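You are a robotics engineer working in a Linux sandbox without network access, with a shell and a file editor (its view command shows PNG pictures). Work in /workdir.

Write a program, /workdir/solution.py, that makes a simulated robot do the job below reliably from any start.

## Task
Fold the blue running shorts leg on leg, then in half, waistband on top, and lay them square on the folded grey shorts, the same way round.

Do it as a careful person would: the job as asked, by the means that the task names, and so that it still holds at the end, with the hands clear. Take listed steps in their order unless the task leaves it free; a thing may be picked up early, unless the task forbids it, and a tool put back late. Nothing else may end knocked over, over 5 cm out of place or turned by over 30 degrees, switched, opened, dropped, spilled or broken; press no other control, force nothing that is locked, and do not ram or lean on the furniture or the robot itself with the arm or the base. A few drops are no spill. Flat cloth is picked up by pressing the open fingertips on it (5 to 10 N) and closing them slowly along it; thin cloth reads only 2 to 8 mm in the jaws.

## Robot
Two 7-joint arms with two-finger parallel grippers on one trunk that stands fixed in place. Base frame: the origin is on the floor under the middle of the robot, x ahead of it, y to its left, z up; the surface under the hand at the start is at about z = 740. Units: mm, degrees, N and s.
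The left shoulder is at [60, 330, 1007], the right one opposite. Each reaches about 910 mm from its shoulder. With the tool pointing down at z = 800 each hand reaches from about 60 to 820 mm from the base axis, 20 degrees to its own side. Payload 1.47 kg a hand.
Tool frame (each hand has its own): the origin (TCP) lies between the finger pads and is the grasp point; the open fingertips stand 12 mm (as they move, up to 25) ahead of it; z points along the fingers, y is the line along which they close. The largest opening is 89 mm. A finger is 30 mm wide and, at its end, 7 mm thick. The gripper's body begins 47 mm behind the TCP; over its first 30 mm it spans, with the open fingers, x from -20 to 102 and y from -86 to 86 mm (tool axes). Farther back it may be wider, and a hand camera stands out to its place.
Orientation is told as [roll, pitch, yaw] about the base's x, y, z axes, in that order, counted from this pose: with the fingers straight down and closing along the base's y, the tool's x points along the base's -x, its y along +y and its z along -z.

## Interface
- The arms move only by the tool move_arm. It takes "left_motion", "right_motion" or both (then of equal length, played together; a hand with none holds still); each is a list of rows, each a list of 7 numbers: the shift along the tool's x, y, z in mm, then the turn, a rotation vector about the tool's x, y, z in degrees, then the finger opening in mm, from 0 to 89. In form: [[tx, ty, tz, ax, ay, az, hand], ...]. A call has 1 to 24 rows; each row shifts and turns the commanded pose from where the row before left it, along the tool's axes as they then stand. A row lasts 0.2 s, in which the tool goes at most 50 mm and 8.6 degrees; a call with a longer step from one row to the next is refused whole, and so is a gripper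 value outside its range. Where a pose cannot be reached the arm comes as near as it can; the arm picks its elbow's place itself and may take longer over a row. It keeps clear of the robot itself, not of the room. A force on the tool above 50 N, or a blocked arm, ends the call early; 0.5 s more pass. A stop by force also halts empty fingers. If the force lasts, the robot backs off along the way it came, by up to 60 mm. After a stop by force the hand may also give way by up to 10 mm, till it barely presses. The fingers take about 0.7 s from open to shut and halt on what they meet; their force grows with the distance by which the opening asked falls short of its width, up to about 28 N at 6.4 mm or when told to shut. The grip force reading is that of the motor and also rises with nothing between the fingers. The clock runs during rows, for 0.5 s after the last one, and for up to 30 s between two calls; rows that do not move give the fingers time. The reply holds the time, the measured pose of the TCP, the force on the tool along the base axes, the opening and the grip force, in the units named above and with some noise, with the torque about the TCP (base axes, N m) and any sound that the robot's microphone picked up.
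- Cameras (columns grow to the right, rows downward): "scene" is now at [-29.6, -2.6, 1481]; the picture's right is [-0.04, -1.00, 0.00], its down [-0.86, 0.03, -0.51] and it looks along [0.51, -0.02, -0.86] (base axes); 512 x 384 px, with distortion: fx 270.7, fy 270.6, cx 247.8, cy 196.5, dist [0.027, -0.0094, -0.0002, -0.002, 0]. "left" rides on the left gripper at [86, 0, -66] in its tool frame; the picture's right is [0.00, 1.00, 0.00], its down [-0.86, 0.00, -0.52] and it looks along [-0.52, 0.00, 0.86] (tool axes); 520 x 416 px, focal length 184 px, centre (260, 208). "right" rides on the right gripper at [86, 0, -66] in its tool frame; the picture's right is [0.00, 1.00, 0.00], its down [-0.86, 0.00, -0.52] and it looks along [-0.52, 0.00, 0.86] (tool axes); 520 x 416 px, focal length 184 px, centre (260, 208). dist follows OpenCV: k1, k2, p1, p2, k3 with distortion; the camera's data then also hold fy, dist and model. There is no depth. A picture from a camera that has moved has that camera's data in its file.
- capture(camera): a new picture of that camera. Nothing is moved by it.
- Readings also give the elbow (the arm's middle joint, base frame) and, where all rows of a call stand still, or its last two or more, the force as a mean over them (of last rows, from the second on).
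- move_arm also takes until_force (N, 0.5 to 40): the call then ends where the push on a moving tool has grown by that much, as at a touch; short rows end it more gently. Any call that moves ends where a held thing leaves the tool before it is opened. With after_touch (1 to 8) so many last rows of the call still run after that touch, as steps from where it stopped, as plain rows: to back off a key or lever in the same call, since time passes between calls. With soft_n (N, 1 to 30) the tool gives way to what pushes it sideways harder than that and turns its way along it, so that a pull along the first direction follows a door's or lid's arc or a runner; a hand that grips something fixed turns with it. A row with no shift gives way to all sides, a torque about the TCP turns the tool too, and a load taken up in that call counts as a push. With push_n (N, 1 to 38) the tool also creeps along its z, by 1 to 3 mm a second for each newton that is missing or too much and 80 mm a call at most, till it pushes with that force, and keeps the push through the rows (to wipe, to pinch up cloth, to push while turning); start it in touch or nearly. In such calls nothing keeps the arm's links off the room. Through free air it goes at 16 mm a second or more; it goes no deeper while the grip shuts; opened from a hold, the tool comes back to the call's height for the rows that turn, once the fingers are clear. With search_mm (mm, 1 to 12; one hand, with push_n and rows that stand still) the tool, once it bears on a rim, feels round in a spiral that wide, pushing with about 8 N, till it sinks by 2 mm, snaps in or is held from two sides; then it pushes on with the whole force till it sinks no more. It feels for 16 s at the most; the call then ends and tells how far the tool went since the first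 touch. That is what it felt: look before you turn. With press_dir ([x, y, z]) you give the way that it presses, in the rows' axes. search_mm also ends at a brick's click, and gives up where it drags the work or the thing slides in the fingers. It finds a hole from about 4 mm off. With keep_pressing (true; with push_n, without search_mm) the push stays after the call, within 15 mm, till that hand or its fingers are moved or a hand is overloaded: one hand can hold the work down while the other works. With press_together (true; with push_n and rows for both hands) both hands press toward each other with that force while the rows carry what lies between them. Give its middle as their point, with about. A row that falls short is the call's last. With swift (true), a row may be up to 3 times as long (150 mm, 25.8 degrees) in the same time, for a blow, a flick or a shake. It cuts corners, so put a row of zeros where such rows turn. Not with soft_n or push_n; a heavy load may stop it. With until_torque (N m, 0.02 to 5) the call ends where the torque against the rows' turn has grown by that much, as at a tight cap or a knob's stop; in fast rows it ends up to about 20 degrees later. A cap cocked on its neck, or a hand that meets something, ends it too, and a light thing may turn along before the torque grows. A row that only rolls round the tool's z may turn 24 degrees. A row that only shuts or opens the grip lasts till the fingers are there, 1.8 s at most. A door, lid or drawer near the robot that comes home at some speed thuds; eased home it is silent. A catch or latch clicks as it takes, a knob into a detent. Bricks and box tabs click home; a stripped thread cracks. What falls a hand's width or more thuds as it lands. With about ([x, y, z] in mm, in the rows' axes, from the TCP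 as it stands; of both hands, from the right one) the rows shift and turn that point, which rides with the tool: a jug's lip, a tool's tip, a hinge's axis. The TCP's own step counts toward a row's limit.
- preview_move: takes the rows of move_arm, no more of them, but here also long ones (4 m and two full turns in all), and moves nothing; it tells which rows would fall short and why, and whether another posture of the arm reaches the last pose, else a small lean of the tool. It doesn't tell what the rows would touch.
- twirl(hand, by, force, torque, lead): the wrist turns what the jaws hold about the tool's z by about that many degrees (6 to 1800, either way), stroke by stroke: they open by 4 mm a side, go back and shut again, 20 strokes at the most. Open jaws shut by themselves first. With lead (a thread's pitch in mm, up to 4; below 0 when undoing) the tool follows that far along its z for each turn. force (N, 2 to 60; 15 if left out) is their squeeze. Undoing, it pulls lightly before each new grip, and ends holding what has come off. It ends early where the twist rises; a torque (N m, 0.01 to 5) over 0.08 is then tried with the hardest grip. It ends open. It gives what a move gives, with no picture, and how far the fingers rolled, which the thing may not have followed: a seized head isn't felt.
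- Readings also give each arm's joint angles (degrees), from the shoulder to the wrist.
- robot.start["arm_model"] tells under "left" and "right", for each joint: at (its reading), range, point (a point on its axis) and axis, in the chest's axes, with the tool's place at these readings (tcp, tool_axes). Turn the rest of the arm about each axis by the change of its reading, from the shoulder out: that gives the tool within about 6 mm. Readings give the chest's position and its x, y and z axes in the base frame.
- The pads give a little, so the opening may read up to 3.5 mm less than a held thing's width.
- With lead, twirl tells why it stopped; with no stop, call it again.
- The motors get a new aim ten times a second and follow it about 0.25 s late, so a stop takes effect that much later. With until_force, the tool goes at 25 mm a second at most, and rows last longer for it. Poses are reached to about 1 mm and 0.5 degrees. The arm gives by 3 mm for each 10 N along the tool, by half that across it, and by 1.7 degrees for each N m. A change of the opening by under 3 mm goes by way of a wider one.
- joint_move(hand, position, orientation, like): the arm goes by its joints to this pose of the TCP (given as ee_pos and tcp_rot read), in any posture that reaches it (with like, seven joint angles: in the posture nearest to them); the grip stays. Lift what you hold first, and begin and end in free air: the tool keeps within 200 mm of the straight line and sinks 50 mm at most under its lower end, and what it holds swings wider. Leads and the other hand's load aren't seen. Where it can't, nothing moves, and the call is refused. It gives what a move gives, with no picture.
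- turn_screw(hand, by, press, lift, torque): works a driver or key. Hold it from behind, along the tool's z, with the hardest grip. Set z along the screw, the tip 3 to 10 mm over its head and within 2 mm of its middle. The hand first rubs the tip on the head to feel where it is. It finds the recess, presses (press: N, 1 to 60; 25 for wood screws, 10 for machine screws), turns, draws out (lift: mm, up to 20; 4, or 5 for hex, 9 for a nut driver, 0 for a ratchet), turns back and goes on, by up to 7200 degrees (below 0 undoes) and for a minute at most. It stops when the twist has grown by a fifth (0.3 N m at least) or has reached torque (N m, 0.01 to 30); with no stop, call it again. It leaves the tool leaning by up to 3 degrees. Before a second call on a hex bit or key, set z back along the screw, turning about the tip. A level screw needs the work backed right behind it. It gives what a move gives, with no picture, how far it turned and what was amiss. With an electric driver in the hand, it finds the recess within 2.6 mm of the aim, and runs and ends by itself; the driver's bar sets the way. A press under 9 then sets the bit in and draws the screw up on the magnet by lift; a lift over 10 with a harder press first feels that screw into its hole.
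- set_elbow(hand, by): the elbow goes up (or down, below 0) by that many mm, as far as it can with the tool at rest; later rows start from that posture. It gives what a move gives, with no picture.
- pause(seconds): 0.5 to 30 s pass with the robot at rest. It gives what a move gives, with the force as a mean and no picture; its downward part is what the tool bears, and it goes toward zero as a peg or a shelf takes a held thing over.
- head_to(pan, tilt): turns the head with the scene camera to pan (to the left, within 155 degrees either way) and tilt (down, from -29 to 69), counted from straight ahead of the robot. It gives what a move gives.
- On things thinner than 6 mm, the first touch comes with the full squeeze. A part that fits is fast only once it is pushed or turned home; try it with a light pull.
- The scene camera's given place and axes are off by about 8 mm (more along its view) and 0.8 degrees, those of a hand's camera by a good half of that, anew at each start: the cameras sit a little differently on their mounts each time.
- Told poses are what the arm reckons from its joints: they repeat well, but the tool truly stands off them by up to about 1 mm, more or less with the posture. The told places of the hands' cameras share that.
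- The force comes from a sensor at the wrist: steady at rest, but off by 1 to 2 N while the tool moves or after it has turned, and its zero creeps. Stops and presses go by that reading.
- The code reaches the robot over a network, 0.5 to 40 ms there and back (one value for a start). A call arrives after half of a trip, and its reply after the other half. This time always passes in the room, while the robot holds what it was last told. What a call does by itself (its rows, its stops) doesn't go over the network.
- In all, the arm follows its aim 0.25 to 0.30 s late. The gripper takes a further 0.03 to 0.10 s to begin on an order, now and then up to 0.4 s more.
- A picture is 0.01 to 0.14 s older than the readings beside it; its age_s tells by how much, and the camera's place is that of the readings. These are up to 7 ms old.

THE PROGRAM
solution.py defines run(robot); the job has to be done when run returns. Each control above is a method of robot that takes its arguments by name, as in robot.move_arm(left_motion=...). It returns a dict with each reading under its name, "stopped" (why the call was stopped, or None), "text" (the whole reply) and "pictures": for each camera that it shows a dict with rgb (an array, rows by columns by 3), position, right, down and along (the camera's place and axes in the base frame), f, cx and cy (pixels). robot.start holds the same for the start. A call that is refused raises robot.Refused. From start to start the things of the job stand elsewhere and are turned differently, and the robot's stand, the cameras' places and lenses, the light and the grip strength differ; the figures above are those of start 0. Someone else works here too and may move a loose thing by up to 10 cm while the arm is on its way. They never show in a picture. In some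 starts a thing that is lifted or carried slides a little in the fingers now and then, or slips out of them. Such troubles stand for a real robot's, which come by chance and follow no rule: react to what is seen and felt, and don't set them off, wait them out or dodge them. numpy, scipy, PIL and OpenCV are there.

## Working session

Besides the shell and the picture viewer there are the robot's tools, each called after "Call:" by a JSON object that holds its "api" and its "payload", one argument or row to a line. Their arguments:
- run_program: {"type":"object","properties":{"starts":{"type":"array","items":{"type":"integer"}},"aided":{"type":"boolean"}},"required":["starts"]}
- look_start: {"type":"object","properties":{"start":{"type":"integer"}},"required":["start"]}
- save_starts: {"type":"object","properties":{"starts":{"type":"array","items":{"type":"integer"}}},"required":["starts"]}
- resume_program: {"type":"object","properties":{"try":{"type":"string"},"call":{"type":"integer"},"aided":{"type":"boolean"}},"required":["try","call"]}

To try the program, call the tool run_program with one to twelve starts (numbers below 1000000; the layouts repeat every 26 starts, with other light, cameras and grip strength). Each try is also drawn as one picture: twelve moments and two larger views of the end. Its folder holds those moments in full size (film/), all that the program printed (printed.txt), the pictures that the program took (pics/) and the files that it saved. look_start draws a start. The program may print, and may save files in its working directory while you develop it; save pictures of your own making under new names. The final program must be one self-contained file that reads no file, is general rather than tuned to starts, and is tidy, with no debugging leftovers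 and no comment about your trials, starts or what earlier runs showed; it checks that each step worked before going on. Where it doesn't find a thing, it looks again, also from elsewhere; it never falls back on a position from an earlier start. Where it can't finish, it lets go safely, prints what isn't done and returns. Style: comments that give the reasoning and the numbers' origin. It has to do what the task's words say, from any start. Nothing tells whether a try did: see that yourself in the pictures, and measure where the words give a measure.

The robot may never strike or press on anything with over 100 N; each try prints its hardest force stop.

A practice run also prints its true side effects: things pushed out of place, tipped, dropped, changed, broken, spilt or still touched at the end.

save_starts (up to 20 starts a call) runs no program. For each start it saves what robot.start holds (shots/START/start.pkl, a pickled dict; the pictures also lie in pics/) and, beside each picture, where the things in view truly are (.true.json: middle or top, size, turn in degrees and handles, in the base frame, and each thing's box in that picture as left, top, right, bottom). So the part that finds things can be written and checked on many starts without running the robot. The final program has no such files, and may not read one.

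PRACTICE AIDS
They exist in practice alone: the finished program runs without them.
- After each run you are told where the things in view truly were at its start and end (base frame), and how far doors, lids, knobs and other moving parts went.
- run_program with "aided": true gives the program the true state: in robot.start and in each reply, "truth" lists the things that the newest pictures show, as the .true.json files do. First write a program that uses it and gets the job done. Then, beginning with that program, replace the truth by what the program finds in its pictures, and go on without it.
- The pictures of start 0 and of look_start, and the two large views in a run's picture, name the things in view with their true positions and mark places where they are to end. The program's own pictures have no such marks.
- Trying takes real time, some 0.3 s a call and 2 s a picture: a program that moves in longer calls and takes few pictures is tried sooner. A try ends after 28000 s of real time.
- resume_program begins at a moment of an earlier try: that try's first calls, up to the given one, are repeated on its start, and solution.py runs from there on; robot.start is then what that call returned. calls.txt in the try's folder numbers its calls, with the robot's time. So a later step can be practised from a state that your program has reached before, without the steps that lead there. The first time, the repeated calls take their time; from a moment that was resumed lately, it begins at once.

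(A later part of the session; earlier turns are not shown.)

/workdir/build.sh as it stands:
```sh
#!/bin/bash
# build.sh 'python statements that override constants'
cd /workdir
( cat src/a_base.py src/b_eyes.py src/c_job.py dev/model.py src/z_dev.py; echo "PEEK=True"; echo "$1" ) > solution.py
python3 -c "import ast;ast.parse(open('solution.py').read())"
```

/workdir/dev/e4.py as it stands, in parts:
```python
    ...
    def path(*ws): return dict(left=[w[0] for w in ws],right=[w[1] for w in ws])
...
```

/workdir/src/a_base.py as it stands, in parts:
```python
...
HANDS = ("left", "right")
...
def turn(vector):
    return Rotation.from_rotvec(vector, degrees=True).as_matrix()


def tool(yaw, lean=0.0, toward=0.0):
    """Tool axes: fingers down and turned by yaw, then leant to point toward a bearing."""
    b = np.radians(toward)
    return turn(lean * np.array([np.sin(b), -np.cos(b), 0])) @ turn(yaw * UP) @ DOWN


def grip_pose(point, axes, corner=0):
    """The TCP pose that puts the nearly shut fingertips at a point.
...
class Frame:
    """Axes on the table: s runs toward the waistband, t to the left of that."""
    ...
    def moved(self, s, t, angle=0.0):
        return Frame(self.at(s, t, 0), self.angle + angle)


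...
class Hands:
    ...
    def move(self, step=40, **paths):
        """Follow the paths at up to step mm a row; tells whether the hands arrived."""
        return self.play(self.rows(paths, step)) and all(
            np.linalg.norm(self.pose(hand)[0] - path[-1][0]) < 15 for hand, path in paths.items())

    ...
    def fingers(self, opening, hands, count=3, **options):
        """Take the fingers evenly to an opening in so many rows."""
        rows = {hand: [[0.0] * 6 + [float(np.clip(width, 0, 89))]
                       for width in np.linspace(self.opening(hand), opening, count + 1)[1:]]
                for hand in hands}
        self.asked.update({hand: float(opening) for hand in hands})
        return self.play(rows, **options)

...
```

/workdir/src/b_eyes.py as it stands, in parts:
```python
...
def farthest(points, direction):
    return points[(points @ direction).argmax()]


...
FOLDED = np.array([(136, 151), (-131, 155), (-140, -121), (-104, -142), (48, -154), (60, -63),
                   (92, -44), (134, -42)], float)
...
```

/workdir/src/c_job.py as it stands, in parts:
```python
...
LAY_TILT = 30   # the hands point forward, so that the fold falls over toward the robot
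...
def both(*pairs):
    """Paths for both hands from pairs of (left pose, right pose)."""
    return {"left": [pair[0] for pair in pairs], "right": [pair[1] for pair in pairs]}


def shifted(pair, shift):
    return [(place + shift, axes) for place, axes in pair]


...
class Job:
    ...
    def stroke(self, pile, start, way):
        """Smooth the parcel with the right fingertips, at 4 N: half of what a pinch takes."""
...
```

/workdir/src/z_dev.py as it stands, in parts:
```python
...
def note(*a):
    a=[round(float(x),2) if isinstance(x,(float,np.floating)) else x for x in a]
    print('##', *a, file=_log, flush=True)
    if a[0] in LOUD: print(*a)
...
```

```bash
cd /workdir && cat src/c_job.py; cat src/z_dev.py
```

```text
# ----------------------------------------------------------------------- job

CLOTH = TABLE + 2   # top of one layer

# Leg on leg. Offsets are (s, t) in the shorts' frame, from a corner to the fingertips.
# With the jaws 40 mm open one finger lands beside the cloth and rolls its edge in, so
# the grip ends up right at the corner and still has 15 mm of cloth in it.
EDGE_OPENING = 40
HEM_IN, WAIST_IN = (12, -13), (-21, -10)
# Turned over, the rolled-in edge lies beyond the fingers, so they stop that much short.
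HEM_OUT, WAIST_OUT = (5, 36), (-23, 30)
# Where the centre line may lie (x, y, bearing): farther right or ahead the left hand
# can't reach the right waist corner, nearer the hems would hang over the table's edge.
CENTRE_LOW, CENTRE_HIGH = (500, 135, -2), (515, 400, 6)

# In half. The waist part makes the parcel's length: the grey pair's, less 10 mm for
# the roll of the fold.
WAIST_PART = np.ptp(FOLDED[:, 0]) - 12
# The lower layer only follows the upper one by friction and makes the lower ridge,
# so the jaws gather nearly all they can.
FOLD_OPENING = 84
# The fingers are 30 mm wide: the left ones just fit inside the centre fold, the right
# ones keep 20 mm more from the two loose edges.
LEFT_IN, RIGHT_IN = 18, 35
# The left hand points across the body, which adds 200 mm to its reach toward the pile.
LEFT_LEAN = 52
# Way of the fingertips over the pile: (s from its near edge, height). The cloth hangs
# 232 mm below them, so the waistband lands just beyond the far edge and is drawn taut
# by the slope of the way. The 36 mm of cloth in the jaws fall over to the near edge.
LAY_WAY = [(300, 280), (300, 232), (250, 190), (195, 145), (135, 100), (80, 55), (36, 16)]
LAY_TILT = 30   # the hands point forward, so that the fold falls over toward the robot


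class Again(Unfinished):
    """A step did not work, but may after a new look."""


def both(*pairs):
    """Paths for both hands from pairs of (left pose, right pose)."""
    return {"left": [pair[0] for pair in pairs], "right": [pair[1] for pair in pairs]}


def shifted(pair, shift):
    return [(place + shift, axes) for place, axes in pair]


def fold_grips(frame, span, z, tilt=0.0):
    """Both hands on the cross fold, span apart, the left one at the frame's origin."""
    axes = turn(frame.angle * UP) @ turn([0, -tilt, 0])
    return (grip_pose(frame.at(0, 0, z), axes @ tool(90, LEFT_LEAN, -90), -1),
            grip_pose(frame.at(0, -span, z), axes @ tool(90)))


class Job:
    def __init__(self, robot):
        self.robot = robot
        self.hands = Hands(robot)
        self.eyes = Eyes(robot, self.hands)

    # ---------------------------------------------------------------- looking

    def stand_back(self):
        """Open hands high up and to the sides, out of the scene camera's view of the work."""
        self.hands.swing("left", (np.array([480.0, 480, 1000]), tool(180)))
        self.hands.swing("right", (np.array([450.0, -500, 1070]), tool(90)))
        self.hands.fingers(89, HANDS, 2)

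    def scene_views(self):
        """The scene as the head stands, then ahead, to the right and to the left."""
        yield self.eyes.look("scene")
        for pan in (0, -30, 30):
            self.robot.head_to(pan=pan, tilt=56)
            yield self.eyes.look("scene")

    def look_down(self, place):
        """From 370 mm up the right hand sees a whole parcel, clear of its fingers."""
        self.hands.swing("right", self.hands.arms["right"].pulled_in(np.append(place[:2], TABLE + 370), tool(90)))
        return self.eyes.look("right")

    def find_shorts(self):
        for view in self.scene_views():
            shorts = find_open(view)
            if shorts:
                return shorts
        raise Unfinished("the blue shorts don't lie open and flat in view")

    def measure(self, guess, z):
        """The folded shorts seen from above; the hand follows them if they are elsewhere."""
        place = guess.origin
        for _ in range(3):
            parcel = Parcel(self.look_down(place), Frame(place, guess.angle), z)
            if parcel.found:
                return parcel
            if parcel.middle is None:
                self.stand_back()
                parcel = Parcel(self.eyes.look("scene"), WORKSPACE, z)
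            if parcel.middle is None:
                break
            place = parcel.middle
        raise Unfinished("the blue shorts can't be made out")

    def locate_pile(self):
        """The grey shorts' frame as the hand sees it, and as the scene camera does."""
        self.stand_back()
        for view in self.scene_views():
            rough = find_pile(view)
            if rough:
                exact = find_pile(self.look_down(rough.origin), rough)
                if exact:
                    return exact, rough
                self.stand_back()
        raise Unfinished("the grey shorts are not in view")

    # ----------------------------------------------------------------- moving

    def carry(self, step, **paths):
        """Move with the cloth; tells whether every hand still holds it at the end."""
        hands = self.hands
        holding = [hand for hand in paths if hands.holds(hand)]
        for _ in range(3):
            lead = next(iter(paths))
            track = np.array([hands.pose(lead)[0]] + [place for place, _ in paths[lead]])
            arrived = hands.move(step, **paths)
            if arrived or not all(map(hands.holds, holding)):
                return all(map(hands.holds, paths))
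            # Cloth that settles in the jaws can end a call: go on from the leg reached.
            gaps = np.linalg.norm(track - hands.pose(lead)[0], axis=1)
            leg = (gaps[:-1] + gaps[1:] - np.linalg.norm(np.diff(track, axis=0), axis=1)).argmin()
            paths = {hand: path[leg:] for hand, path in paths.items()}
        raise Unfinished("an arm is held up")

    def let_go(self):
        """Set down whatever is held, no lower than the pile is high, and stand back."""
        hands = self.hands
        holding = [hand for hand in HANDS if hands.holds(hand)]
        if holding:
            drop = min(hands.pose(hand)[0][2] for hand in holding) - (PILE_TOP + 50)
            if drop > 0:
                hands.move(25, **{hand: shifted([hands.pose(hand)], -drop * UP) for hand in holding})
        hands.fingers(EDGE_OPENING, HANDS, 2)
        self.stand_back()

    # ------------------------------------------------------------- leg on leg

    def pick_corner(self, hand, near, angle, direction, hover, grip):
        """Look at a corner from close by and pinch it; grip gives the pose for its place."""
        hands = self.hands
        for height in (860, 920, 860):
            view_pose = Frame(near, angle).at(*hover, height), tool(angle + 180)
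            hands.swing(hand, hands.arms[hand].pulled_in(*view_pose))
            hands.fingers(EDGE_OPENING, [hand], 2)
            corner = find_corner(self.eyes.look(hand), near, angle, direction, TABLE + 7, 90)
            note("corner", hand, near, corner)
            if corner is not None:
                near = corner
                pose = grip(Frame(corner, angle))
                if hands.pinch(hand, pose):
                    return pose
                hands.fingers(EDGE_OPENING, [hand], 2)
        raise Again(f"the {hand} hand got no hold of its corner")

    def fold_legs(self, shorts):
        """Turn the left leg over onto the right one; gives a frame amid the result."""
        hands, angle = self.hands, shorts.frame.angle

        def hem_grip(corner):
            # The right hand reaches across. Where that is too far it leans, about the line
            # of its jaws so that both fingers still touch, and turns along with the arm.
            for lean in range(0, 36, 2):
                pose = grip_pose(corner.at(*HEM_IN, CLOTH), tool(angle + 177 + lean, lean, angle - 3 + lean), -1)
                if hands.arms["right"].slack(pose) > 8:
                    break
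            return pose

        place, axes = self.pick_corner("right", shorts.hem[0], angle, (-1, 1), (-20, -80), hem_grip)
        twist = (bearing(axes[:, 0]) - angle + 180) % 360 - 180
        hem_tip = place + axes @ [-15, 0, 25]
        peek("right")
        # Leaning to the left, the right hand takes its arm out of the left one's way.
        self.carry(30, right=[grip_pose(hem_tip + 26 * UP, tool(angle + 180 + twist, 35, angle + 90), -1)])
        place, axes = self.pick_corner(
            "left", shorts.waist[0], angle, (1, 1), (-34, -12),
            lambda corner: grip_pose(corner.at(*WAIST_IN, CLOTH), tool(angle + 180)))
        waist_tip = place + axes @ [0, 0, 25]
        peek("left")

        # The grips swing about the centre line and keep their distance, so the side stays taut.
        r_hem, r_waist = shorts.hem_half - HEM_OUT[1], shorts.waist_half - WAIST_OUT[1]
        half = np.sqrt(np.sum((waist_tip - hem_tip) ** 2) - (r_hem - r_waist) ** 2) / 2
        angle = bearing(waist_tip - hem_tip) + np.degrees(np.arctan2(r_hem - r_waist, 2 * half))
        now = Frame((waist_tip + hem_tip) / 2, angle).moved(0, -(r_hem + r_waist) / 2)
        x, y, angle = np.clip([*now.origin, angle], CENTRE_LOW, CENTRE_HIGH)
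        line = Frame((x, y), angle)

        def arc(degrees):
            # A little inside the circle, or the lower leg would be lifted and dragged.
            rise, out = 0.88 * np.sin(np.radians(degrees)), 0.98 * np.cos(np.radians(degrees))
            share = np.clip((degrees - 20) / 150, 0, 1)
            return (grip_pose(line.at(half, r_waist * out, CLOTH + 8 + r_waist * rise),
                              tool(angle + 180, 30 * share, angle)),
                    grip_pose(line.at(-half, r_hem * out, CLOTH + 8 + r_hem * rise),
                              tool(angle + 180 + twist * (1 - 2 * share), 35 * (1 - share), angle + 90), -1))

        # First the shorts are drawn to that line, low over the table.
        start = shifted(arc(8), line.way(0, line.local(now.origin)[1]))
        if not (self.carry(25, **both(start, arc(14))) and self.carry(30, **both(*map(arc, (45, 67, 90, 113))))):
            # What is still held goes back the way it came.
            reached = min((8, 45, 67, 90, 113), key=lambda a: np.linalg.norm(arc(a)[1][0] - hands.pose("right")[0]))
            hands.move(30, **both(*[arc(a) for a in (90, 67, 45, 8) if a <= reached]))
            raise Again("a corner slipped out of the fingers")

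        # Here each hand's camera looks down on the lower corner that it is bound for.
        plan = line.at(-shorts.length / 2, -shorts.hem_half, 0), line.at(shorts.length / 2, -shorts.waist_half, 0)
        for onward in (124, 135, None):
            hem = find_corner(self.eyes.look("right"), plan[0], angle, (-1, -1), TABLE + 4, 80)
            waist = find_corner(self.eyes.look("left"), plan[1], angle, (1, -1), TABLE + 6, 80)
            note("corners", hem, waist)
            if hem is not None and waist is not None:
                break
            if onward is None:
                hands.move(30, **both(*map(arc, (113, 90, 67, 45, 8))))
                raise Again("the corners of the lower leg were not in view")
            self.carry(25, **both(arc(onward)))
        lower = bearing(waist - hem) - np.degrees(np.arctan2(shorts.hem_half - shorts.waist_half, shorts.length))
        ends = (grip_pose(Frame(waist, lower).at(*WAIST_OUT, CLOTH + 20), arc(180)[0][1]),
                grip_pose(Frame(hem, lower).at(*HEM_OUT, CLOTH + 14), arc(180)[1][1], -1))
        misses = [(end[0] - aim[0]) * [1, 1, 0] for end, aim in zip(ends, arc(180))]
        way = [[(place + share * miss, axes) for (place, axes), miss in zip(arc(degrees), misses)]
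               for degrees, share in ((135, 0.6), (155, 1), (168, 1))]
        if not self.carry(25, **both(*way, ends)):
            hands.move(25, **both(ends))
        peek("left", "right")
        # The half-open fingers leave outward, which brushes the rolled-in edge flat.
        hands.fingers(26, HANDS, 2)
        hands.move(20, **both(shifted(ends, line.way(0, -50, 4)), shifted(ends, line.way(0, -65, 70))))
        return Frame(hem, lower).moved(shorts.length / 2, shorts.hem_half / 2)

    def check_legs(self, place):
        """The shorts measured anew; leg on leg they are as wide as the grey pair."""
        parcel = self.measure(place, TABLE + 10)
        waist = np.subtract(*parcel.across(-20))
        note("parcel", parcel.frame.origin, parcel.frame.angle, parcel.length, parcel.width, waist, parcel.area, parcel.skew)
        # The task allows 25 mm in size.
        if (abs(parcel.width - np.ptp(FOLDED[:, 1])) > 25 or abs(waist - (FOLDED[0, 1] - FOLDED[-1, 1])) > 25
                or parcel.length < 1.5 * WAIST_PART):
            raise Again("the legs don't lie neatly on each other")
        return parcel

    # ------------------------------------------------- in half, onto the pile

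    def fold_in_half(self, parcel):
        """Lift the shorts by the line of the cross fold, so that the legs hang in behind
        the waist part; gives the distance between the grips."""
        hands = self.hands
        span = -parcel.across(-WAIST_PART)[1] - LEFT_IN - RIGHT_IN
        line = parcel.frame.moved(-WAIST_PART, -LEFT_IN)
        for hand, pose in reversed(list(zip(HANDS, fold_grips(line, span, CLOTH + 100)))):
            hands.swing(hand, pose)
        hands.fingers(FOLD_OPENING, HANDS, 2)
        # Two layers read 8 mm in the jaws, one under 5. At the centre fold the lower layer
        # hangs from the upper one, but the right hand must have both.
        for hand, pose, least in zip(HANDS, fold_grips(line, span, CLOTH), (1, 5)):
            if not hands.pinch(hand, pose) or hands.opening(hand) < least:
                raise Again(f"the {hand} hand got no hold of the cross fold")
        if not self.carry(20, **both(fold_grips(line, span, CLOTH + 80))):
            raise Again("the cross fold slipped out of the fingers")
        # High enough for the hanging cloth to pass 50 mm over the pile.
        if not self.carry(30, **both(fold_grips(line, span, CLOTH + 330))):
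            raise Unfinished("the cross fold slipped out of the fingers")
        return span

    def plan_laying(self, pile, span):
        """Pairs of poses along LAY_WAY, and how far left of its place the last one stays."""
        arm = self.hands.arms["left"]
        # Released, the fold spreads about 5 mm to the left of where it is held.
        corner = pile.moved(FOLDED[:, 0].min(), FOLDED[:, 1].max() - 8)

        def grips(s, height, tilt, lag=0, aside=0):
            frame = corner.moved(s - lag, aside - LEFT_IN, np.degrees(np.arcsin(lag / span)))
            return fold_grips(frame, span, PILE_TOP + 5 + height, tilt)

        # For a far pile the hands point farther forward, which also casts the waistband
        # ahead. If that is not enough the left hand lags behind the right one, or keeps to
        # the left; that costs more, as cloth that is drawn sideways tucks its corners under.
        more = np.clip(-0.6 * arm.slack(grips(*LAY_WAY[1], LAY_TILT)[0]), 0, 45)
        path = []
        for s, height in LAY_WAY:
            tilt = LAY_TILT + more * min(1, height / 190)
            options = sorted((lag + 1.3 * aside, lag, aside) for aside in range(0, 400, 4)
                             for lag in range(0, int(min(height, span) / 2), 5))
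            for _, lag, aside in options:
                if arm.slack(grips(s, height, tilt, lag, aside)[0]) > 3:
                    break
            else:
                raise Unfinished("the grey shorts are out of reach")
            note("lay", s, height, tilt, lag, aside)
            path.append(grips(s, height, tilt, lag, aside))
        return path, aside

    def lay(self, pile, rough, span):
        """Lay the hanging shorts on the pile; gives the pile's frame as last seen."""
        hands = self.hands
        for _ in range(3):
            path, aside = self.plan_laying(pile, span)
            if not self.carry(30, **both(path[0])):
                raise Unfinished("the cross fold slipped out of the fingers")
            # The pile may have been moved meanwhile. The scene camera's own error
            # drops out between two of its pictures, which agree within 2 mm and 1 degree.
            now = find_pile(self.eyes.look("scene"), rough)
            if now is None:
                break
            shift, turned = rough.local(now.origin), now.angle - rough.angle
            note("moved", shift, turned)
            if np.linalg.norm(shift) < 5 and abs(turned) < 2.5:
                break
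            pile, rough = pile.moved(*shift, turned), now
        # From here on the cloth bears on the pile, so even after a slip it is best laid on.
        if not (self.carry(25, **both(*path[1:5])) and self.carry(20, **both(*path[5:]))):
            hands.move(20, **both(path[-1]))
        peek("left", "right")
        # The fingers draw off along their own line, so that they don't lift the fold.
        for group, pull in ((["left"], 0), (["right"], aside)) if aside > 10 else ((HANDS, 0),):
            ends = dict(zip(HANDS, shifted(path[-1], pile.way(0, -pull))))
            if pull:
                self.carry(10, right=[ends["right"]])
            hands.fingers(36, group, 2)
            hands.move(25, **{hand: [(ends[hand][0] + pile.way(-30, 0, z), ends[hand][1]) for z in (45, 95)]
                              for hand in group})
        # The left arm lies across the body; it comes home in a straight line.
        hands.move(left=[(np.array([450.0, 100, 950]), hands.pose("left")[1])])
        return pile

    def stroke(self, pile, start, way):
        """Smooth the parcel with the right fingertips, at 4 N: half of what a pinch takes."""
        hands, axes = self.hands, tool(pile.angle)
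        hands.swing("right", (pile.at(*start, PILE_TOP + 70), axes))
        hands.fingers(50, ["right"], 2)
        hands.play(hands.rows({"right": [(pile.at(*start, PILE_TOP + 5), axes)]}, 10), until_force=2)
        touch = hands.pose("right")
        hands.play(hands.rows({"right": [touch, touch, *shifted([touch], pile.way(*way))]}, 5), push_n=4)
        hands.move(right=shifted([hands.pose("right")], 50 * UP))
        hands.fingers(89, ["right"], 2)

    def check_pile(self, pile):
        """Compare the parcel with the grey pair; a waistband that lies short is stroked out."""
        for last in (False, False, True):
            parcel = self.measure(pile, PILE_TOP + 15)
            rim = pile.local(parcel.frame.world(parcel.rim))
            off = np.r_[rim.min(0) - FOLDED.min(0), rim.max(0) - FOLDED.max(0)]
            short = FOLDED[0] - farthest(rim, (1, 1))
            note("result", off, short, parcel.frame.angle - pile.angle, parcel.area, parcel.skew)
            if last or not 12 < np.linalg.norm(short) < 50:
                break
            # The top layer follows about half of a stroke.
            self.stroke(pile, FOLDED[0] - short - (40, 45), 2 * short)
        if np.abs(off).max() > 25:
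            raise Unfinished(f"the shorts lie {np.abs(off).max():.0f} mm off the edges of the grey pair")

    # -------------------------------------------------------------- the whole

    def attempt(self, step):
        """Run a step up to three times, letting go in between."""
        for _ in range(2):
            try:
                return step()
            except Again as why:
                print(f"Once more, as {why}.")
                self.let_go()
        return step()

    def run(self):
        self.stand_back()
        for hand in HANDS:
            self.eyes.look(hand)   # with the fingers wide open, to find the camera's mounting
        place = None

        def legs():
            nonlocal place
            place = self.fold_legs(self.find_shorts())
            self.stand_back()
            self.check_legs(place)

        def half():
            return *self.locate_pile(), self.fold_in_half(self.check_legs(place))

        self.attempt(legs)
        pile = self.lay(*self.attempt(half))
        self.stand_back()
        self.check_pile(pile)


def run(robot):
    job = Job(robot)
    try:
        job.run()
    except (Unfinished, robot.Refused) as why:
        print(f"The shorts are not folded and stacked as asked: {why}.")
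        try:
            job.let_go()
        except (Unfinished, robot.Refused) as why:
            print(f"The hands have not stood back: {why}.")

# ================= development wrapper
import time as _time
np.set_printoptions(precision=1, suppress=True, linewidth=200)
_log = open('log.txt', 'w')
def note(*a):
    a=[round(float(x),2) if isinstance(x,(float,np.floating)) else x for x in a]
    print('##', *a, file=_log, flush=True)
    if a[0] in LOUD: print(*a)
LOUD=('result',)
def peek(*cams):
    if PEEK:
        for c in cams: _proxy.capture(camera=c)
class _Proxy:
    def __init__(s, r):
        s.r = r; s.n = 0; s.Refused = r.Refused; s.start = dict(r.start); s.truth=s.grey=None
        if 'left_ee_pos' not in s.start: s.start.update(r.pause(seconds=0.5))
        s.start.setdefault('arm_model', MODEL['arm_model'])
        if s.start['arm_model'] is MODEL['arm_model']: s.start.update({k:MODEL[k] for k in ('chest axes','chest position')})
    def __getattr__(s, name):
        def call(**kw):
            s.n += 1; t = _time.time()
            try: L = getattr(s.r, name)(**kw)
            except s.r.Refused as e:
                print(s.n, name, 'REFUSED', e, file=_log, flush=True); raise
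            hs = [h for h in HANDS if h + '_motion' in kw or kw.get('hand') == h]
            out = [s.n, name, kw.get('camera', ''), *[f'{k}={v}' for k, v in kw.items() if k in ('until_force', 'push_n')], '%.0fs' % (_time.time() - t)]
            if 'left_ee_pos' in L and name != 'preview_move':
                out += ['t', L['time_s']] + [f"{h[0]} {[round(v) for v in L[h+'_ee_pos']]} {[round(v) for v in L[h+'_tcp_rot']]} F{L[h+'_ft_force']} o{L[h+'_opening']} q{[round(v) for v in L[h+'_joint angles']]}" for h in hs]
            ex = [l for l in L['text'].split('\n') if not l.startswith(('time_s', 'left_', 'right_', 'chest', 'head', 'left joints', 'right joints'))]
            if name != 'capture': out += [x[:260] for x in ex]
            for T in L.get('truth') or []:
                if 'blue' in T['name']:
                    x = f"T {T['own_corners']} top {T['top_z']} neck {T.get('neck')}".replace('.0', '')
                    if x != s.truth: out.append('\n      ' + x)
                    s.truth = x
                if 'grey' in T['name']:
                    x = f"G {T['centre']} {T['yaw']+90}".replace('.0', '')
                    if x != s.grey: out.append('\n      ' + x)
                    s.grey = x
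            print(*out, file=_log, flush=True)
            return L
        return call
_run = run
def run(robot):
    global _proxy
    _proxy = _Proxy(robot)
    _run(_proxy)
```

```bash
cd /workdir && ls runs | tail -30; grep -h "## result" runs/023*/log.txt; cat fin.py; cat tools.py | head -60
```

```text
012_start8
013_start19
013_start5
013_start8
014_start45
014_start54
014_start68
015_start54
016_start54
017_start54
018_start54
019_start102
019_start105
019_start108
019_start110
019_start116
019_start121
019_start45
019_start54
020_start54
021_start54
022_start54
023_start105
023_start138
023_start149
023_start151
023_start156
023_start163
023_start171
023_start180
## result [-4.  4. -2.  1.] [ 2. 11.] -0.34 72652.0 0.76
## result [-0. -8.  0. -9.] [ 2. 15.] -0.36 73684.0 -0.36
## result [ 8. -8.  6. -5.] [-0.  5.] 3.82 73656.0 2.83
## result [ 2. 10.  0. -9.] [ 2. 11.] 0.69 71484.0 0.69
## result [ 2. -6. -2. -7.] [6. 9.] 0.0 73960.0 0.0
## result [-6.  4. -2. -7.] [ 2. 15.] 0.0 72864.0 1.67
## result [-4.  4. -2. -7.] [ 2. 11.] 0.0 73148.0 1.87
## result [-4. -4. -4. -3.] [20.  3.] 3.96 73464.0 2.52
## result [12. -4. 16. -1.] [-6.  9.] 2.65 74016.0 1.14
## result [ 2.  8.  0. -9.] [6. 9.] 1.93 72244.0 0.72
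## result [ 8.  6.  4. -9.] [6. 7.] 1.38 72492.0 0.76
# fin.py RUN.. : top view and side view of the end
import sys,glob,cv2,numpy as np
from tools import *
ims=[]
for run in sys.argv[1:]:
  for d in sorted(glob.glob(f'runs/{run}*')):
    p=load(sorted(glob.glob(d+'/pics/*right.png'))[-1]); c=p['position']+np.array([0,86,0])
    im=ortho(p,785,(int(c[0])-190,int(c[0])+190),(int(c[1])-190,int(c[1])+190),1,False)
    im=np.clip(255*(im/np.percentile(im,90)*.8)**.75,0,255).astype('u1').copy()
    cv2.putText(im,d[5:],(4,16),0,0.55,(0,255,255),2)
    f=cv2.imread(sorted(glob.glob(d+'/film/*.png'))[-1])[:,53:587]
    b=(f[...,0].astype(int)-f[...,2]>25); ys,xs=np.nonzero(b); y,x=int(np.median(ys)),int(np.median(xs))
    f=np.pad(f,((80,80),(80,80),(0,0)))[y+80-45:y+80+55,x+80-63:x+80+64]
    f=cv2.resize(f,(380,300),interpolation=cv2.INTER_CUBIC); f=np.clip(255*(f/np.percentile(f,90)*.8)**.75,0,255).astype('u1')
    ims.append(np.vstack([im,f]))
n=min(len(ims),4)
while len(ims)%n: ims.append(ims[0]*0)
cv2.imwrite('pics/m.png',np.vstack([np.hstack(ims[i:i+n]) for i in range(0,len(ims),n)]))
import cv2, numpy as np, json, pickle
def project(pic, P):
    d = np.asarray(P, float) - np.asarray(pic['position'])
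    z = d @ np.asarray(pic['along']); 
    zz = np.maximum(z,1e-3)
    x = d @ np.asarray(pic['right']) / zz; y = d @ np.asarray(pic['down']) / zz
    if pic.get('dist') is not None:
        k1,k2,p1,p2,k3 = pic['dist']; r2 = x*x+y*y
        g = 1+k1*r2+k2*r2*r2+k3*r2**3
        x, y = x*g+2*p1*x*y+p2*(r2+2*x*x), y*g+p1*(r2+2*y*y)+2*p2*x*y
        z = np.where(r2>3,-1,z)
    u = pic['cx']+pic['f']*x; v = pic['cy']+pic.get('fy',pic['f'])*y
    return np.where(z>1,u,-1e4), np.where(z>1,v,-1e4)
def ortho(pic, z=742, xr=(150,900), yr=(-850,500), s=1.0, grid=True):
    xs = np.arange(xr[1], xr[0], -s); ys = np.arange(yr[1], yr[0], -s)
    X,Y = np.meshgrid(xs,ys,indexing='ij')
    u,v = project(pic, np.stack([X,Y,np.full_like(X,z)],-1))
    im = cv2.remap(pic['rgb'], u.astype('f4'), v.astype('f4'), cv2.INTER_CUBIC)
    im = im[...,::-1].copy()
    if grid:
        for x in range(int(np.ceil(xr[0]/100)*100), int(xr[1]), 100):
            r=int((xr[1]-x)/s); cv2.putText(im,str(x),(2,r),0,0.4,(0,255,255),1)
            for y in range(int(np.ceil(yr[0]/100)*100), int(yr[1]), 100):
                c=int((yr[1]-y)/s); cv2.drawMarker(im,(c,r),(0,255,255),0,7,1)
        for y in range(int(np.ceil(yr[0]/100)*100), int(yr[1]), 100):
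            c=int((yr[1]-y)/s); cv2.putText(im,str(y),(c-10,12),0,0.4,(0,255,255),1)
    return im
def load(path):
    pic = json.load(open(path[:-4]+'.json')); pic['rgb']=cv2.imread(path)[...,::-1].copy()
    for k in ('position','right','down','along'): pic[k]=np.array(pic[k])
    return pic
```

```bash
cd /workdir && cut -c1-260 runs/023_start138/log.txt | head -120
```

```text
1 joint_move  1s t 3.2 l [480, 480, 1000] [0, 0, -180] F[0.4, 1.0, 2.5] o88.8 q[-18, -6, -2, 118, 0, 68, -20] 
      T [[254, 419, 746], [276, -215, 746], [751, -80, 747], [737, 312, 751]] top 758 neck [745, 118, 742] 
      G [408, -393, 764] 0
2 joint_move  2s t 8.1 r [450, -500, 1070] [0, 0, 90] F[0.0, -1.5, -2.0] o88.8 q[-22, -10, -1, 111, 0, 79, 67]
3 move_arm  1s t 9.1 l [480, 480, 1000] [0, 0, 180] F[0.5, 1.0, 2.2] o88.8 q[-17, -6, -2, 118, 0, 68, -20] r [450, -500, 1070] [0, 0, 90] F[-0.2, -1.5, -2.0] o88.8 q[-22, -10, -1, 111, 0, 79, 67]
4 capture left 1s
5 capture right 1s
6 capture scene 1s
7 joint_move  2s t 12.8 r [246, 320, 940] [0, 0, -178] F[-0.5, -2.5, -2.6] o88.8 q[73, 46, 1, 54, -1, 80, 72]
8 move_arm  1s t 14.0 r [250, 334, 860] [0, 0, -177] F[-0.7, -2.4, -2.0] o88.8 q[73, 53, 1, 56, -1, 72, 72]
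9 move_arm  1s t 16.1 r [249, 334, 860] [0, 0, -177] F[-0.4, -2.3, -2.4] o40.3 q[73, 53, 1, 56, -1, 72, 72]
10 capture right 1s
## corner right [266. 414.] [255.9 415.6]
11 move_arm  1s t 18.3 r [273, 404, 806] [0, 22, -159] F[-0.6, -2.3, -2.2] o40.3 q[70, 70, 24, 41, -45, 64, 73]
12 move_arm  until_force=4 5s t 21.1 r [273, 404, 770] [0, 22, -158] F[-0.2, 0.2, 0.9] o40.3 q[67, 75, 34, 40, -58, 65, 76] stopped in row 5 (right hand): the force on the tool changed by as much as was asked; the commanded pose now lies on the row's line, as 
      T [[255, 418, 745], [276, -216, 745], [751, -81, 746], [737, 313, 750]] top 758 neck [745, 118, 742]
13 move_arm  push_n=7 36s t 28.9 r [275, 406, 770] [0, 22, -159] F[1.3, -0.5, 6.8] o5.6 q[66, 75, 34, 40, -58, 64, 76] 
      T [[267, 405, 742], [279, -214, 745], [744, -74, 745], [732, 317, 750]] top 757 neck [738, 124, 742]
14 capture right 1s
15 move_arm  11s t 30.6 r [281, 392, 785] [-33, 11, -162] F[-0.2, -1.2, -0.7] o2.9 q[37, 67, 46, 78, -56, 23, 76] 
      T [[264, 401, 762], [279, -214, 745], [743, -70, 745], [726, 324, 750]] top 774 neck [735, 129, 742]
16 joint_move  10s t 32.4 l [715, 298, 940] [0, 0, -177] F[0.3, 0.8, 2.3] o88.8 q[3, 40, 0, 64, 0, 76, 5] 
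      T [[264, 401, 762], [279, -214, 745], [743, -70, 745], [726, 324, 750]] top 775 neck [735, 129, 742]
17 move_arm  6s t 33.6 l [714, 298, 860] [0, 0, -178] F[0.1, 1.0, 2.6] o88.8 q[3, 42, 0, 74, 0, 64, 5] 
      T [[264, 401, 762], [279, -214, 745], [743, -70, 745], [726, 324, 750]] top 774 neck [735, 129, 742]
18 move_arm  6s t 35.0 l [714, 298, 860] [0, 0, -178] F[0.2, 1.3, 2.2] o40.0 q[3, 42, 0, 74, 0, 64, 5]
19 capture left 1s
## corner left [748. 312.] [726.7 319.1]
20 move_arm  5s t 36.0 l [707, 308, 804] [0, 0, -177] F[0.3, 1.3, 2.4] o40.0 q[2, 45, 0, 79, 0, 56, 4]
21 move_arm  until_force=4 12s t 38.4 l [706, 308, 768] [0, 0, -177] F[-0.1, 0.2, 1.7] o40.0 q[2, 48, 0, 80, 0, 52, 4] stopped in row 5 (left hand): the force on the tool changed by as much as was asked; the commanded pose now lies on the row's line, as far al
      T [[264, 401, 762], [279, -213, 745], [742, -70, 745], [727, 323, 749]] top 775 neck [735, 129, 742]
22 move_arm  push_n=7 59s t 46.2 l [707, 307, 768] [0, 0, -178] F[-1.1, -1.8, 7.0] o7.7 q[2, 48, 0, 80, 0, 52, 4] 
      T [[264, 401, 762], [280, -206, 744], [751, -56, 745], [725, 311, 752]] top 775 neck [738, 142, 742]
23 capture left 1s
24 move_arm  11s t 47.6 l [706, 302, 804] [0, 0, -177] F[-0.8, -0.6, -0.7] o4.8 q[3, 45, 0, 79, 0, 57, 6] r [286, 380, 832] [-33, 11, -161] F[-0.2, -0.9, -0.9] o2.9 q[33, 61, 50, 83, -53, 25, 74] 
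      T [[268, 389, 809], [280, -206, 744], [751, -57, 745], [724, 305, 788]] top 822 neck [738, 142, 742]
25 move_arm  25s t 51.5 l [712, 89, 902] [0, 19, -177] F[-0.1, -0.2, -0.4] o4.8 q[24, 36, -2, 83, -10, 44, 31] r [304, 17, 996] [-13, -1, 178] F[0.4, -0.2, -1.3] o2.9 q[-58, 39, 121, 131, -31, 61, 80] 
      T [[287, 23, 973], [279, -201, 744], [752, -59, 745], [735, 93, 892]] top 987 neck [743, 137, 742]
26 capture right 1s 
      T [[287, 23, 973], [279, -202, 744], [752, -59, 745], [735, 93, 892]] top 986 neck [743, 137, 742]
27 capture left 1s
## corners [ 284.1 -195.6] [749.1 -57.4]
28 move_arm  18s t 55.0 l [712, -30, 785] [0, 30, -177] F[-1.2, -1.3, 0.1] o4.8 q[40, 53, -12, 78, -20, 26, 54] r [303, -163, 783] [0, 0, 164] F[1.4, 0.5, 2.9] o2.9 q[-76, 34, 100, 160, -56, 42, 90] 
      T [[286, -157, 758], [280, -201, 744], [751, -59, 745], [736, -26, 780]] top 788 neck [743, 119, 760]
29 capture left 1s 
      T [[286, -157, 758], [280, -201, 744], [751, -59, 745], [737, -25, 780]] top 788 neck [743, 119, 760]
30 capture right 1s
31 move_arm  6s t 56.4 l [713, -29, 784] [0, 30, -177] F[0.9, -0.4, -0.3] o25.6 q[40, 54, -12, 78, -20, 26, 54] r [302, -162, 781] [0, 0, 164] F[0.6, 0.0, -0.4] o25.6 q[-76, 34, 100, 160, -56, 41, 90] 
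      T [[282, -159, 750], [278, -201, 743], [750, -60, 745], [728, -26, 786]] top 790 neck [742, 117, 762]
32 move_arm  8s t 58.4 l [715, -94, 854] [0, 30, -177] F[0.6, -0.4, -0.3] o25.6 q[42, 56, -10, 60, -17, 42, 52] r [305, -229, 851] [0, 0, 164] F[-0.1, -0.3, -0.6] o25.6 q[-102, 54, 122, 162, -50, 64, 77] 
      T [[290, -208, 756], [278, -201, 742], [750, -61, 744], [748, -73, 754]] top 764 neck [742, 114, 762] 
      G [410, -397, 764] 0
33 move_arm  2s t 59.7 l [715, -94, 941] [0, 30, -177] F[0.4, -0.2, -0.1] o25.6 q[42, 52, -9, 54, -16, 52, 48]
34 joint_move  2s t 61.8 l [480, 480, 1000] [0, 0, -180] F[-0.1, -0.2, 0.0] o25.6 q[-12, -6, -8, 118, -1, 68, -19]
35 move_arm  1s t 62.9 r [304, -229, 941] [0, 0, 164] F[0.1, -0.4, -0.4] o25.6 q[-102, 60, 135, 153, -38, 80, 75]
36 joint_move  3s t 66.4 r [450, -500, 1070] [0, 0, 90] F[0.1, 0.3, 0.2] o25.6 q[-23, -10, -1, 111, 0, 79, 67]
37 move_arm  2s t 68.3 l [480, 480, 1000] [0, 0, -180] F[0.2, -0.3, -0.1] o88.8 q[-12, -6, -8, 118, -1, 68, -19] r [450, -500, 1070] [0, 0, 90] F[0.0, 0.7, 0.4] o88.8 q[-23, -10, 0, 111, 0, 79, 66]
38 joint_move  2s t 70.2 r [515, -31, 1111] [0, 0, 90] F[0.1, 0.6, 0.3] o88.8 q[32, 15, 1, 75, 0, 90, 124]
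39 capture right 1s
## parcel [737.9 118.3] 3.91 485.63 304.19 194.91 121788.0 2.73
40 joint_move  1s t 71.2 l [480, 480, 1000] [0, 0, 180] F[0.3, -0.1, -0.3] o88.8 q[-12, -6, -7, 118, -1, 68, -19]
41 joint_move  1s t 73.9 r [451, -499, 1070] [0, 0, 90] F[0.0, 0.4, 0.3] o88.8 q[-22, -11, -1, 111, 0, 79, 67]
42 move_arm  2s t 75.6 l [480, 480, 1000] [0, 0, -180] F[0.1, -0.3, -0.1] o88.8 q[-12, -6, -8, 118, -1, 68, -19] r [450, -500, 1070] [0, 0, 90] F[0.2, 0.5, 0.2] o88.8 q[-22, -11, -2, 112, 0, 79, 67]
43 capture scene 1s
## pilefit 0.93 0.46
44 joint_move  1s t 77.6 r [408, -377, 1110] [0, 0, 90] F[0.1, 0.9, 0.3] o88.8 q[-8, -24, 1, 117, 0, 87, 82]
45 capture right 1s
## pilefit 0.91 0.37
46 joint_move  2s t 80.1 r [516, -33, 1111] [0, 0, 90] F[0.0, 0.5, 0.2] o88.8 q[33, 15, 0, 75, 0, 90, 123]
47 capture right 1s
## parcel [739.3 117. ] 3.7 484.9 304.55 192.76 122060.0 2.64
48 joint_move  1s t 81.8 r [491, -137, 941] [0, 0, 94] F[-0.1, 0.6, 0.4] o88.8 q[27, 2, -3, 119, 0, 59, 110]
49 move_arm  1s t 83.6 r [491, -134, 867] [0, 0, 94] F[-0.1, 0.6, 0.3] o88.8 q[27, 8, -2, 125, 0, 47, 110]
50 joint_move  2s t 86.3 l [476, 92, 940] [0, 52, 94] F[0.3, -1.0, -2.2] o88.8 q[8, -1, 4, 134, 68, 55, -121]
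51 move_arm  1s t 87.3 l [477, 93, 869] [0, 52, 94] F[0.5, -1.1, -2.0] o88.8 q[9, 8, 4, 135, 76, 51, -133]
52 move_arm  1s t 88.5 l [476, 93, 869] [0, 52, 94] F[0.2, -1.2, -2.0] o83.5 q[9, 8, 4, 136, 76, 51, -133] r [492, -134, 867] [0, 0, 94] F[0.0, 0.5, 0.2] o83.5 q[27, 8, -2, 124, 0, 47, 110]
53 move_arm  1s t 89.4 l [477, 92, 805] [0, 52, 94] F[0.3, -1.2, -2.3] o83.5 q[12, 18, 1, 134, 83, 49, -143]
54 move_arm  until_force=4 8s t 92.0 l [477, 92, 765] [-1, 52, 93] F[-0.7, 0.1, 2.0] o84.0 q[12, 25, 2, 132, 87, 48, -150] stopped in row 5 (left hand): the force on the tool changed by as much as was asked; the commanded pose now lies on the row's line, as fa
      T [[290, -208, 756], [278, -201, 742], [750, -61, 743], [748, -73, 754]] top 764 neck [742, 114, 762]
55 move_arm  push_n=7 31s t 96.6 l [477, 92, 770] [-1, 52, 93] F[-0.2, 0.1, 7.0] o9.6 q[11, 24, 2, 132, 87, 49, -149] 
      T [[286, -195, 756], [274, -186, 742], [738, -40, 744], [737, -51, 754]] top 775 neck [705, 132, 768]
56 move_arm  5s t 97.5 r [491, -135, 803] [0, 0, 94] F[0.0, 0.4, 0.2] o83.5 q[26, 16, -2, 127, 1, 38, 110]
57 move_arm  until_force=4 16s t 100.3 r [491, -136, 759] [0, 0, 94] F[-1.0, -0.4, 2.6] o84.0 q[26, 22, -2, 128, 1, 31, 110] stopped in row 5 (right hand): the force on the tool changed by as much as was asked; the commanded pose now lies on the row's line, as
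      T [[286, -194, 756], [274, -185, 742], [738, -40, 744], [737, -51, 754]] top 776 neck [705, 132, 768]
58 move_arm  push_n=7 32s t 104.9 r [492, -135, 770] [0, 0, 94] F[-0.2, 0.1, 7.6] o10.9 q[26, 20, -2, 128, 2, 32, 109] 
      T [[329, -211, 756], [313, -204, 742], [723, -60, 744], [716, -77, 758]] top 782 neck [708, 108, 765]
59 move_arm  11s t 106.2 l [477, 92, 848] [-1, 52, 93] F[0.3, -0.3, -0.4] o7.2 q[12, 11, 1, 135, 79, 50, -137] r [489, -137, 843] [0, 0, 94] F[-0.2, 0.4, -0.9] o8.8 q[27, 10, -2, 127, 1, 43, 110] 
      T [[359, -209, 756], [342, -200, 742], [694, -75, 744], [685, -92, 755]] top 853 neck [688, 94, 764]
60 move_arm  21s t 108.8 l [478, 92, 1100] [1, 52, 94] F[0.0, -0.1, -1.2] o7.2 q[10, -12, 0, 122, 56, 68, -98] r [492, -135, 1096] [0, 0, 94] F[0.1, 0.1, -1.4] o8.8 q[26, 0, -2, 96, 0, 85, 111] 
      T [[462, -186, 904], [501, -176, 878], [478, -87, 832], [531, -88, 855]] top 1106 neck [521, 79, 842]
## lay 300 280 30.0 0 0
## lay 300 232 30.0 0 0
## lay 250 190 30.0 0 0
## lay 195 145 30.0 0 0
## lay 135 100 30.0 0 0
## lay 80 55 30.0 0 0
## lay 36 16 30.0 0 0
61 move_arm  24s t 111.8 l [554, -257, 1076] [-43, 43, 56] F[0.8, -0.1, -1.2] o7.2 q[37, 29, 16, 85, 45, 17, -97] r [552, -484, 1073] [-30, 0, 89] F[-0.1, 0.7, -1.2] o8.3 q[13, -16, -30, 124, 1, 40, 72] 
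      T [[552, -532, 880], [587, -528, 859], [571, -433, 814], [630, -440, 844]] top 1083 neck [636, -277, 832]
62 capture scene 2s 
      T [[550, -531, 880], [587, -529, 859], [571, -433, 814], [629, -441, 844]] top 1083 neck [634, -277, 831]
## pilefit 0.99 0.49
## moved [-0.9 -0.3] -0.3
63 move_arm  37s t 114.9 l [392, -254, 895] [-43, 43, 56] F[0.6, -0.2, -0.6] o7.2 q[8, 62, 76, 114, 45, -40, -128] r [388, -483, 893] [-30, 0, 89] F[-0.3, 0.1, -0.4] o8.3 q[-1, -34, -35, 169, -9, 14, 64] 
      T [[486, -542, 754], [521, -525, 753], [565, -436, 741], [591, -451, 755]] top 903 neck [587, -262, 751]
64 move_arm  31s t 117.8 l [291, -252, 812] [-43, 43, 56] F[1.4, -0.1, -0.1] o7.2 q[17, 77, 72, 122, 28, -60, -118] r [289, -481, 811] [-30, 0, 89] F[0.8, 0.3, 0.3] o8.3 q[-1, -55, -87, 178, -83, 25, 85] 
      T [[460, -548, 773], [489, -530, 778], [542, -434, 774], [528, -450, 803]] top 821 neck [540, -269, 802] 
      G [409, -396, 764] 0
65 capture left 2s
66 capture right 1s
67 move_arm  8s t 119.3 l [291, -252, 811] [-43, 43, 56] F[0.5, 0.0, -0.2] o36.0 q[17, 77, 72, 122, 28, -59, -118] r [289, -481, 811] [-30, 0, 89] F[-0.4, -0.1, 0.3] o35.5 q[-1, -55, -87, 178, -83, 25, 86] 
      T [[460, -548, 773], [489, -530, 776], [542, -434, 773], [529, -452, 798]] top 811 neck [542, -267, 798]
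68 move_arm  10s t 121.5 l [261, -251, 857] [-43, 43, 56] F[0.6, 0.0, 0.1] o36.0 q[18, 71, 77, 125, 35, -62, -118] r [267, -479, 842] [-30, 0, 89] F[-0.7, 0.0, 0.2] o35.5 q[-14, -113, -94, 181, -88, 84, 79] right hand out of reach, approached as far as the arm
      T [[460, -548, 773], [489, -530, 776], [542, -434, 773], [529, -453, 798]] top 803 neck [542, -267, 798]
69 move_arm  2s t 124.4 l [452, 99, 950] [-43, 43, 56] F[0.7, 0.0, -0.1] o36.0 q[-89, 41, 113, 153, 50, 8, -138]
70 joint_move  2s t 127.7 l [480, 480, 1001] [0, 0, 180] F[0.0, 0.9, 2.0] o36.0 q[-23, -6, 3, 118, 0, 68, -20]
71 move_arm  1s t 129.1 r [267, -479, 940] [-30, 0, 89] F[-0.3, -0.2, 0.2] o35.5 q[2, -102, -54, 172, -54, 77, 86]
72 joint_move  1s t 131.6 r [451, -500, 1070] [0, 0, 90] F[0.1, 0.0, -0.1] o35.5 q[-22, -10, -1, 111, 0, 79, 67]
73 move_arm  1s t 133.4 l [480, 480, 1000] [0, 0, 180] F[-0.3, 1.2, 2.3] o88.8 q[-23, -6, 3, 118, 0, 68, -20] r [451, -500, 1070] [0, 0, 90] F[0.1, -0.1, 0.2] o88.3 q[-22, -10, -1, 111, 0, 79, 67]
74 joint_move  1s t 134.6 r [407, -393, 1110] [0, 0, 90] F[0.1, 0.0, 0.0] o88.3 q[-11, -24, 0, 116, 0, 87, 80]
```

```bash
cd /workdir && cp -r src dev/src_v2 && python3 - <<'E'
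import re
p='src/c_job.py'; s=open(p).read()
def rep(a,b):
    global s
    assert s.count(a)==1,(a,s.count(a)); s=s.replace(a,b)
rep("less 10 mm for\n# the roll","less 12 mm for\n# the roll")
rep("""        # The half-open fingers leave outward, which brushes the rolled-in edge flat.
        hands.fingers(26, HANDS, 2)
        hands.move(20, **both(shifted(ends, line.way(0, -50, 4)), shifted(ends, line.way(0, -65, 70))))
""","""        # The half-open fingers leave outward, which brushes the rolled-in edge flat. They
        # go only as far as takes both past the edge, since the pile may be close by.
        hands.fingers(26, HANDS, 2)
        hands.move(20, **both(*(shifted(ends, line.way(0, -48, rise)) for rise in (4, 70))))
""")
rep("""        # Released, the fold spreads about 5 mm to the left of where it is held.
        corner = pile.moved(FOLDED[:, 0].min(), FOLDED[:, 1].max() - 8)""","""        # Released, the fold spreads about 5 mm to the left of where it is held.
        corner = pile.moved(FOLDED[:, 0].min(), FOLDED[:, 1].max() - 5)""")
rep("""            hands.move(25, **{hand: [(ends[hand][0] + pile.way(-30, 0, z), ends[hand][1]) for z in (45, 95)]
                              for hand in group})
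""","""            hands.move(25, **{hand: [leaving(hand, *ends[hand], rise) for rise in (45, 95)] for hand in group})
""")
rep("""        # The fingers draw off along their own line, so that they don't lift the fold.
""","""
        def leaving(hand, place, axes, rise):
            # The fingers draw off along their own line, so that they don't lift the fold. The
            # right hand straightens up meanwhile, or its wrist would back into its shoulder.
            upright = turn(pile.way(0, LAY_TILT * rise / 95 if hand == "right" else 0))
            return grip_pose(place + axes @ [0, 0, 25] + pile.way(-30, 0, rise), upright @ axes)

""")
rep("""hands, axes = self.hands, tool(pile.angle)""","""hands, axes = self.hands, tool(pile.angle + 180)""")
rep("""            short = FOLDED[0] - farthest(rim, (1, 1))
            note("result", off, short, parcel.frame.angle - pile.angle, parcel.area, parcel.skew)
            if last or not 12 < np.linalg.norm(short) < 50:
                break
            # The top layer follows about half of a stroke.
            self.stroke(pile, FOLDED[0] - short - (40, 45), 2 * short)
""","""            corner = farthest(rim, (1, 1))
            # The waistband's corner is rounded, so in its place it reads (4, 8) mm short.
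            short = FOLDED[0] - (4, 8) - corner
            # A stroke may take all layers along; even then no edge is to stick out by over 10 mm.
            way = np.clip(short, np.minimum(0, -10 - off[:2]), np.maximum(0, 10 - off[2:]))
            note("result", off, short, parcel.frame.angle - pile.angle, parcel.area, parcel.skew)
            if last or not 13 < np.linalg.norm(short) < 50 or np.linalg.norm(way) < 6:
                break
            self.stroke(pile, corner - (40, 45), way)
""")
open(p,'w').write(s)
E
./build.sh 'PEEK=False'; python3 - <<'E'
import sys; sys.path.insert(0,'/workdir')
import numpy as np
exec(open('/workdir/src/a_base.py').read())
ax=turn([0,-30,0])@tool(90); print(ax[:,2]); print((turn(Frame((0,0),0).way(0,30))@ax)[:,2])
E
```

```text
[ 0.5        0.        -0.8660254]
[-7.43708407e-18  0.00000000e+00 -1.00000000e+00]
```

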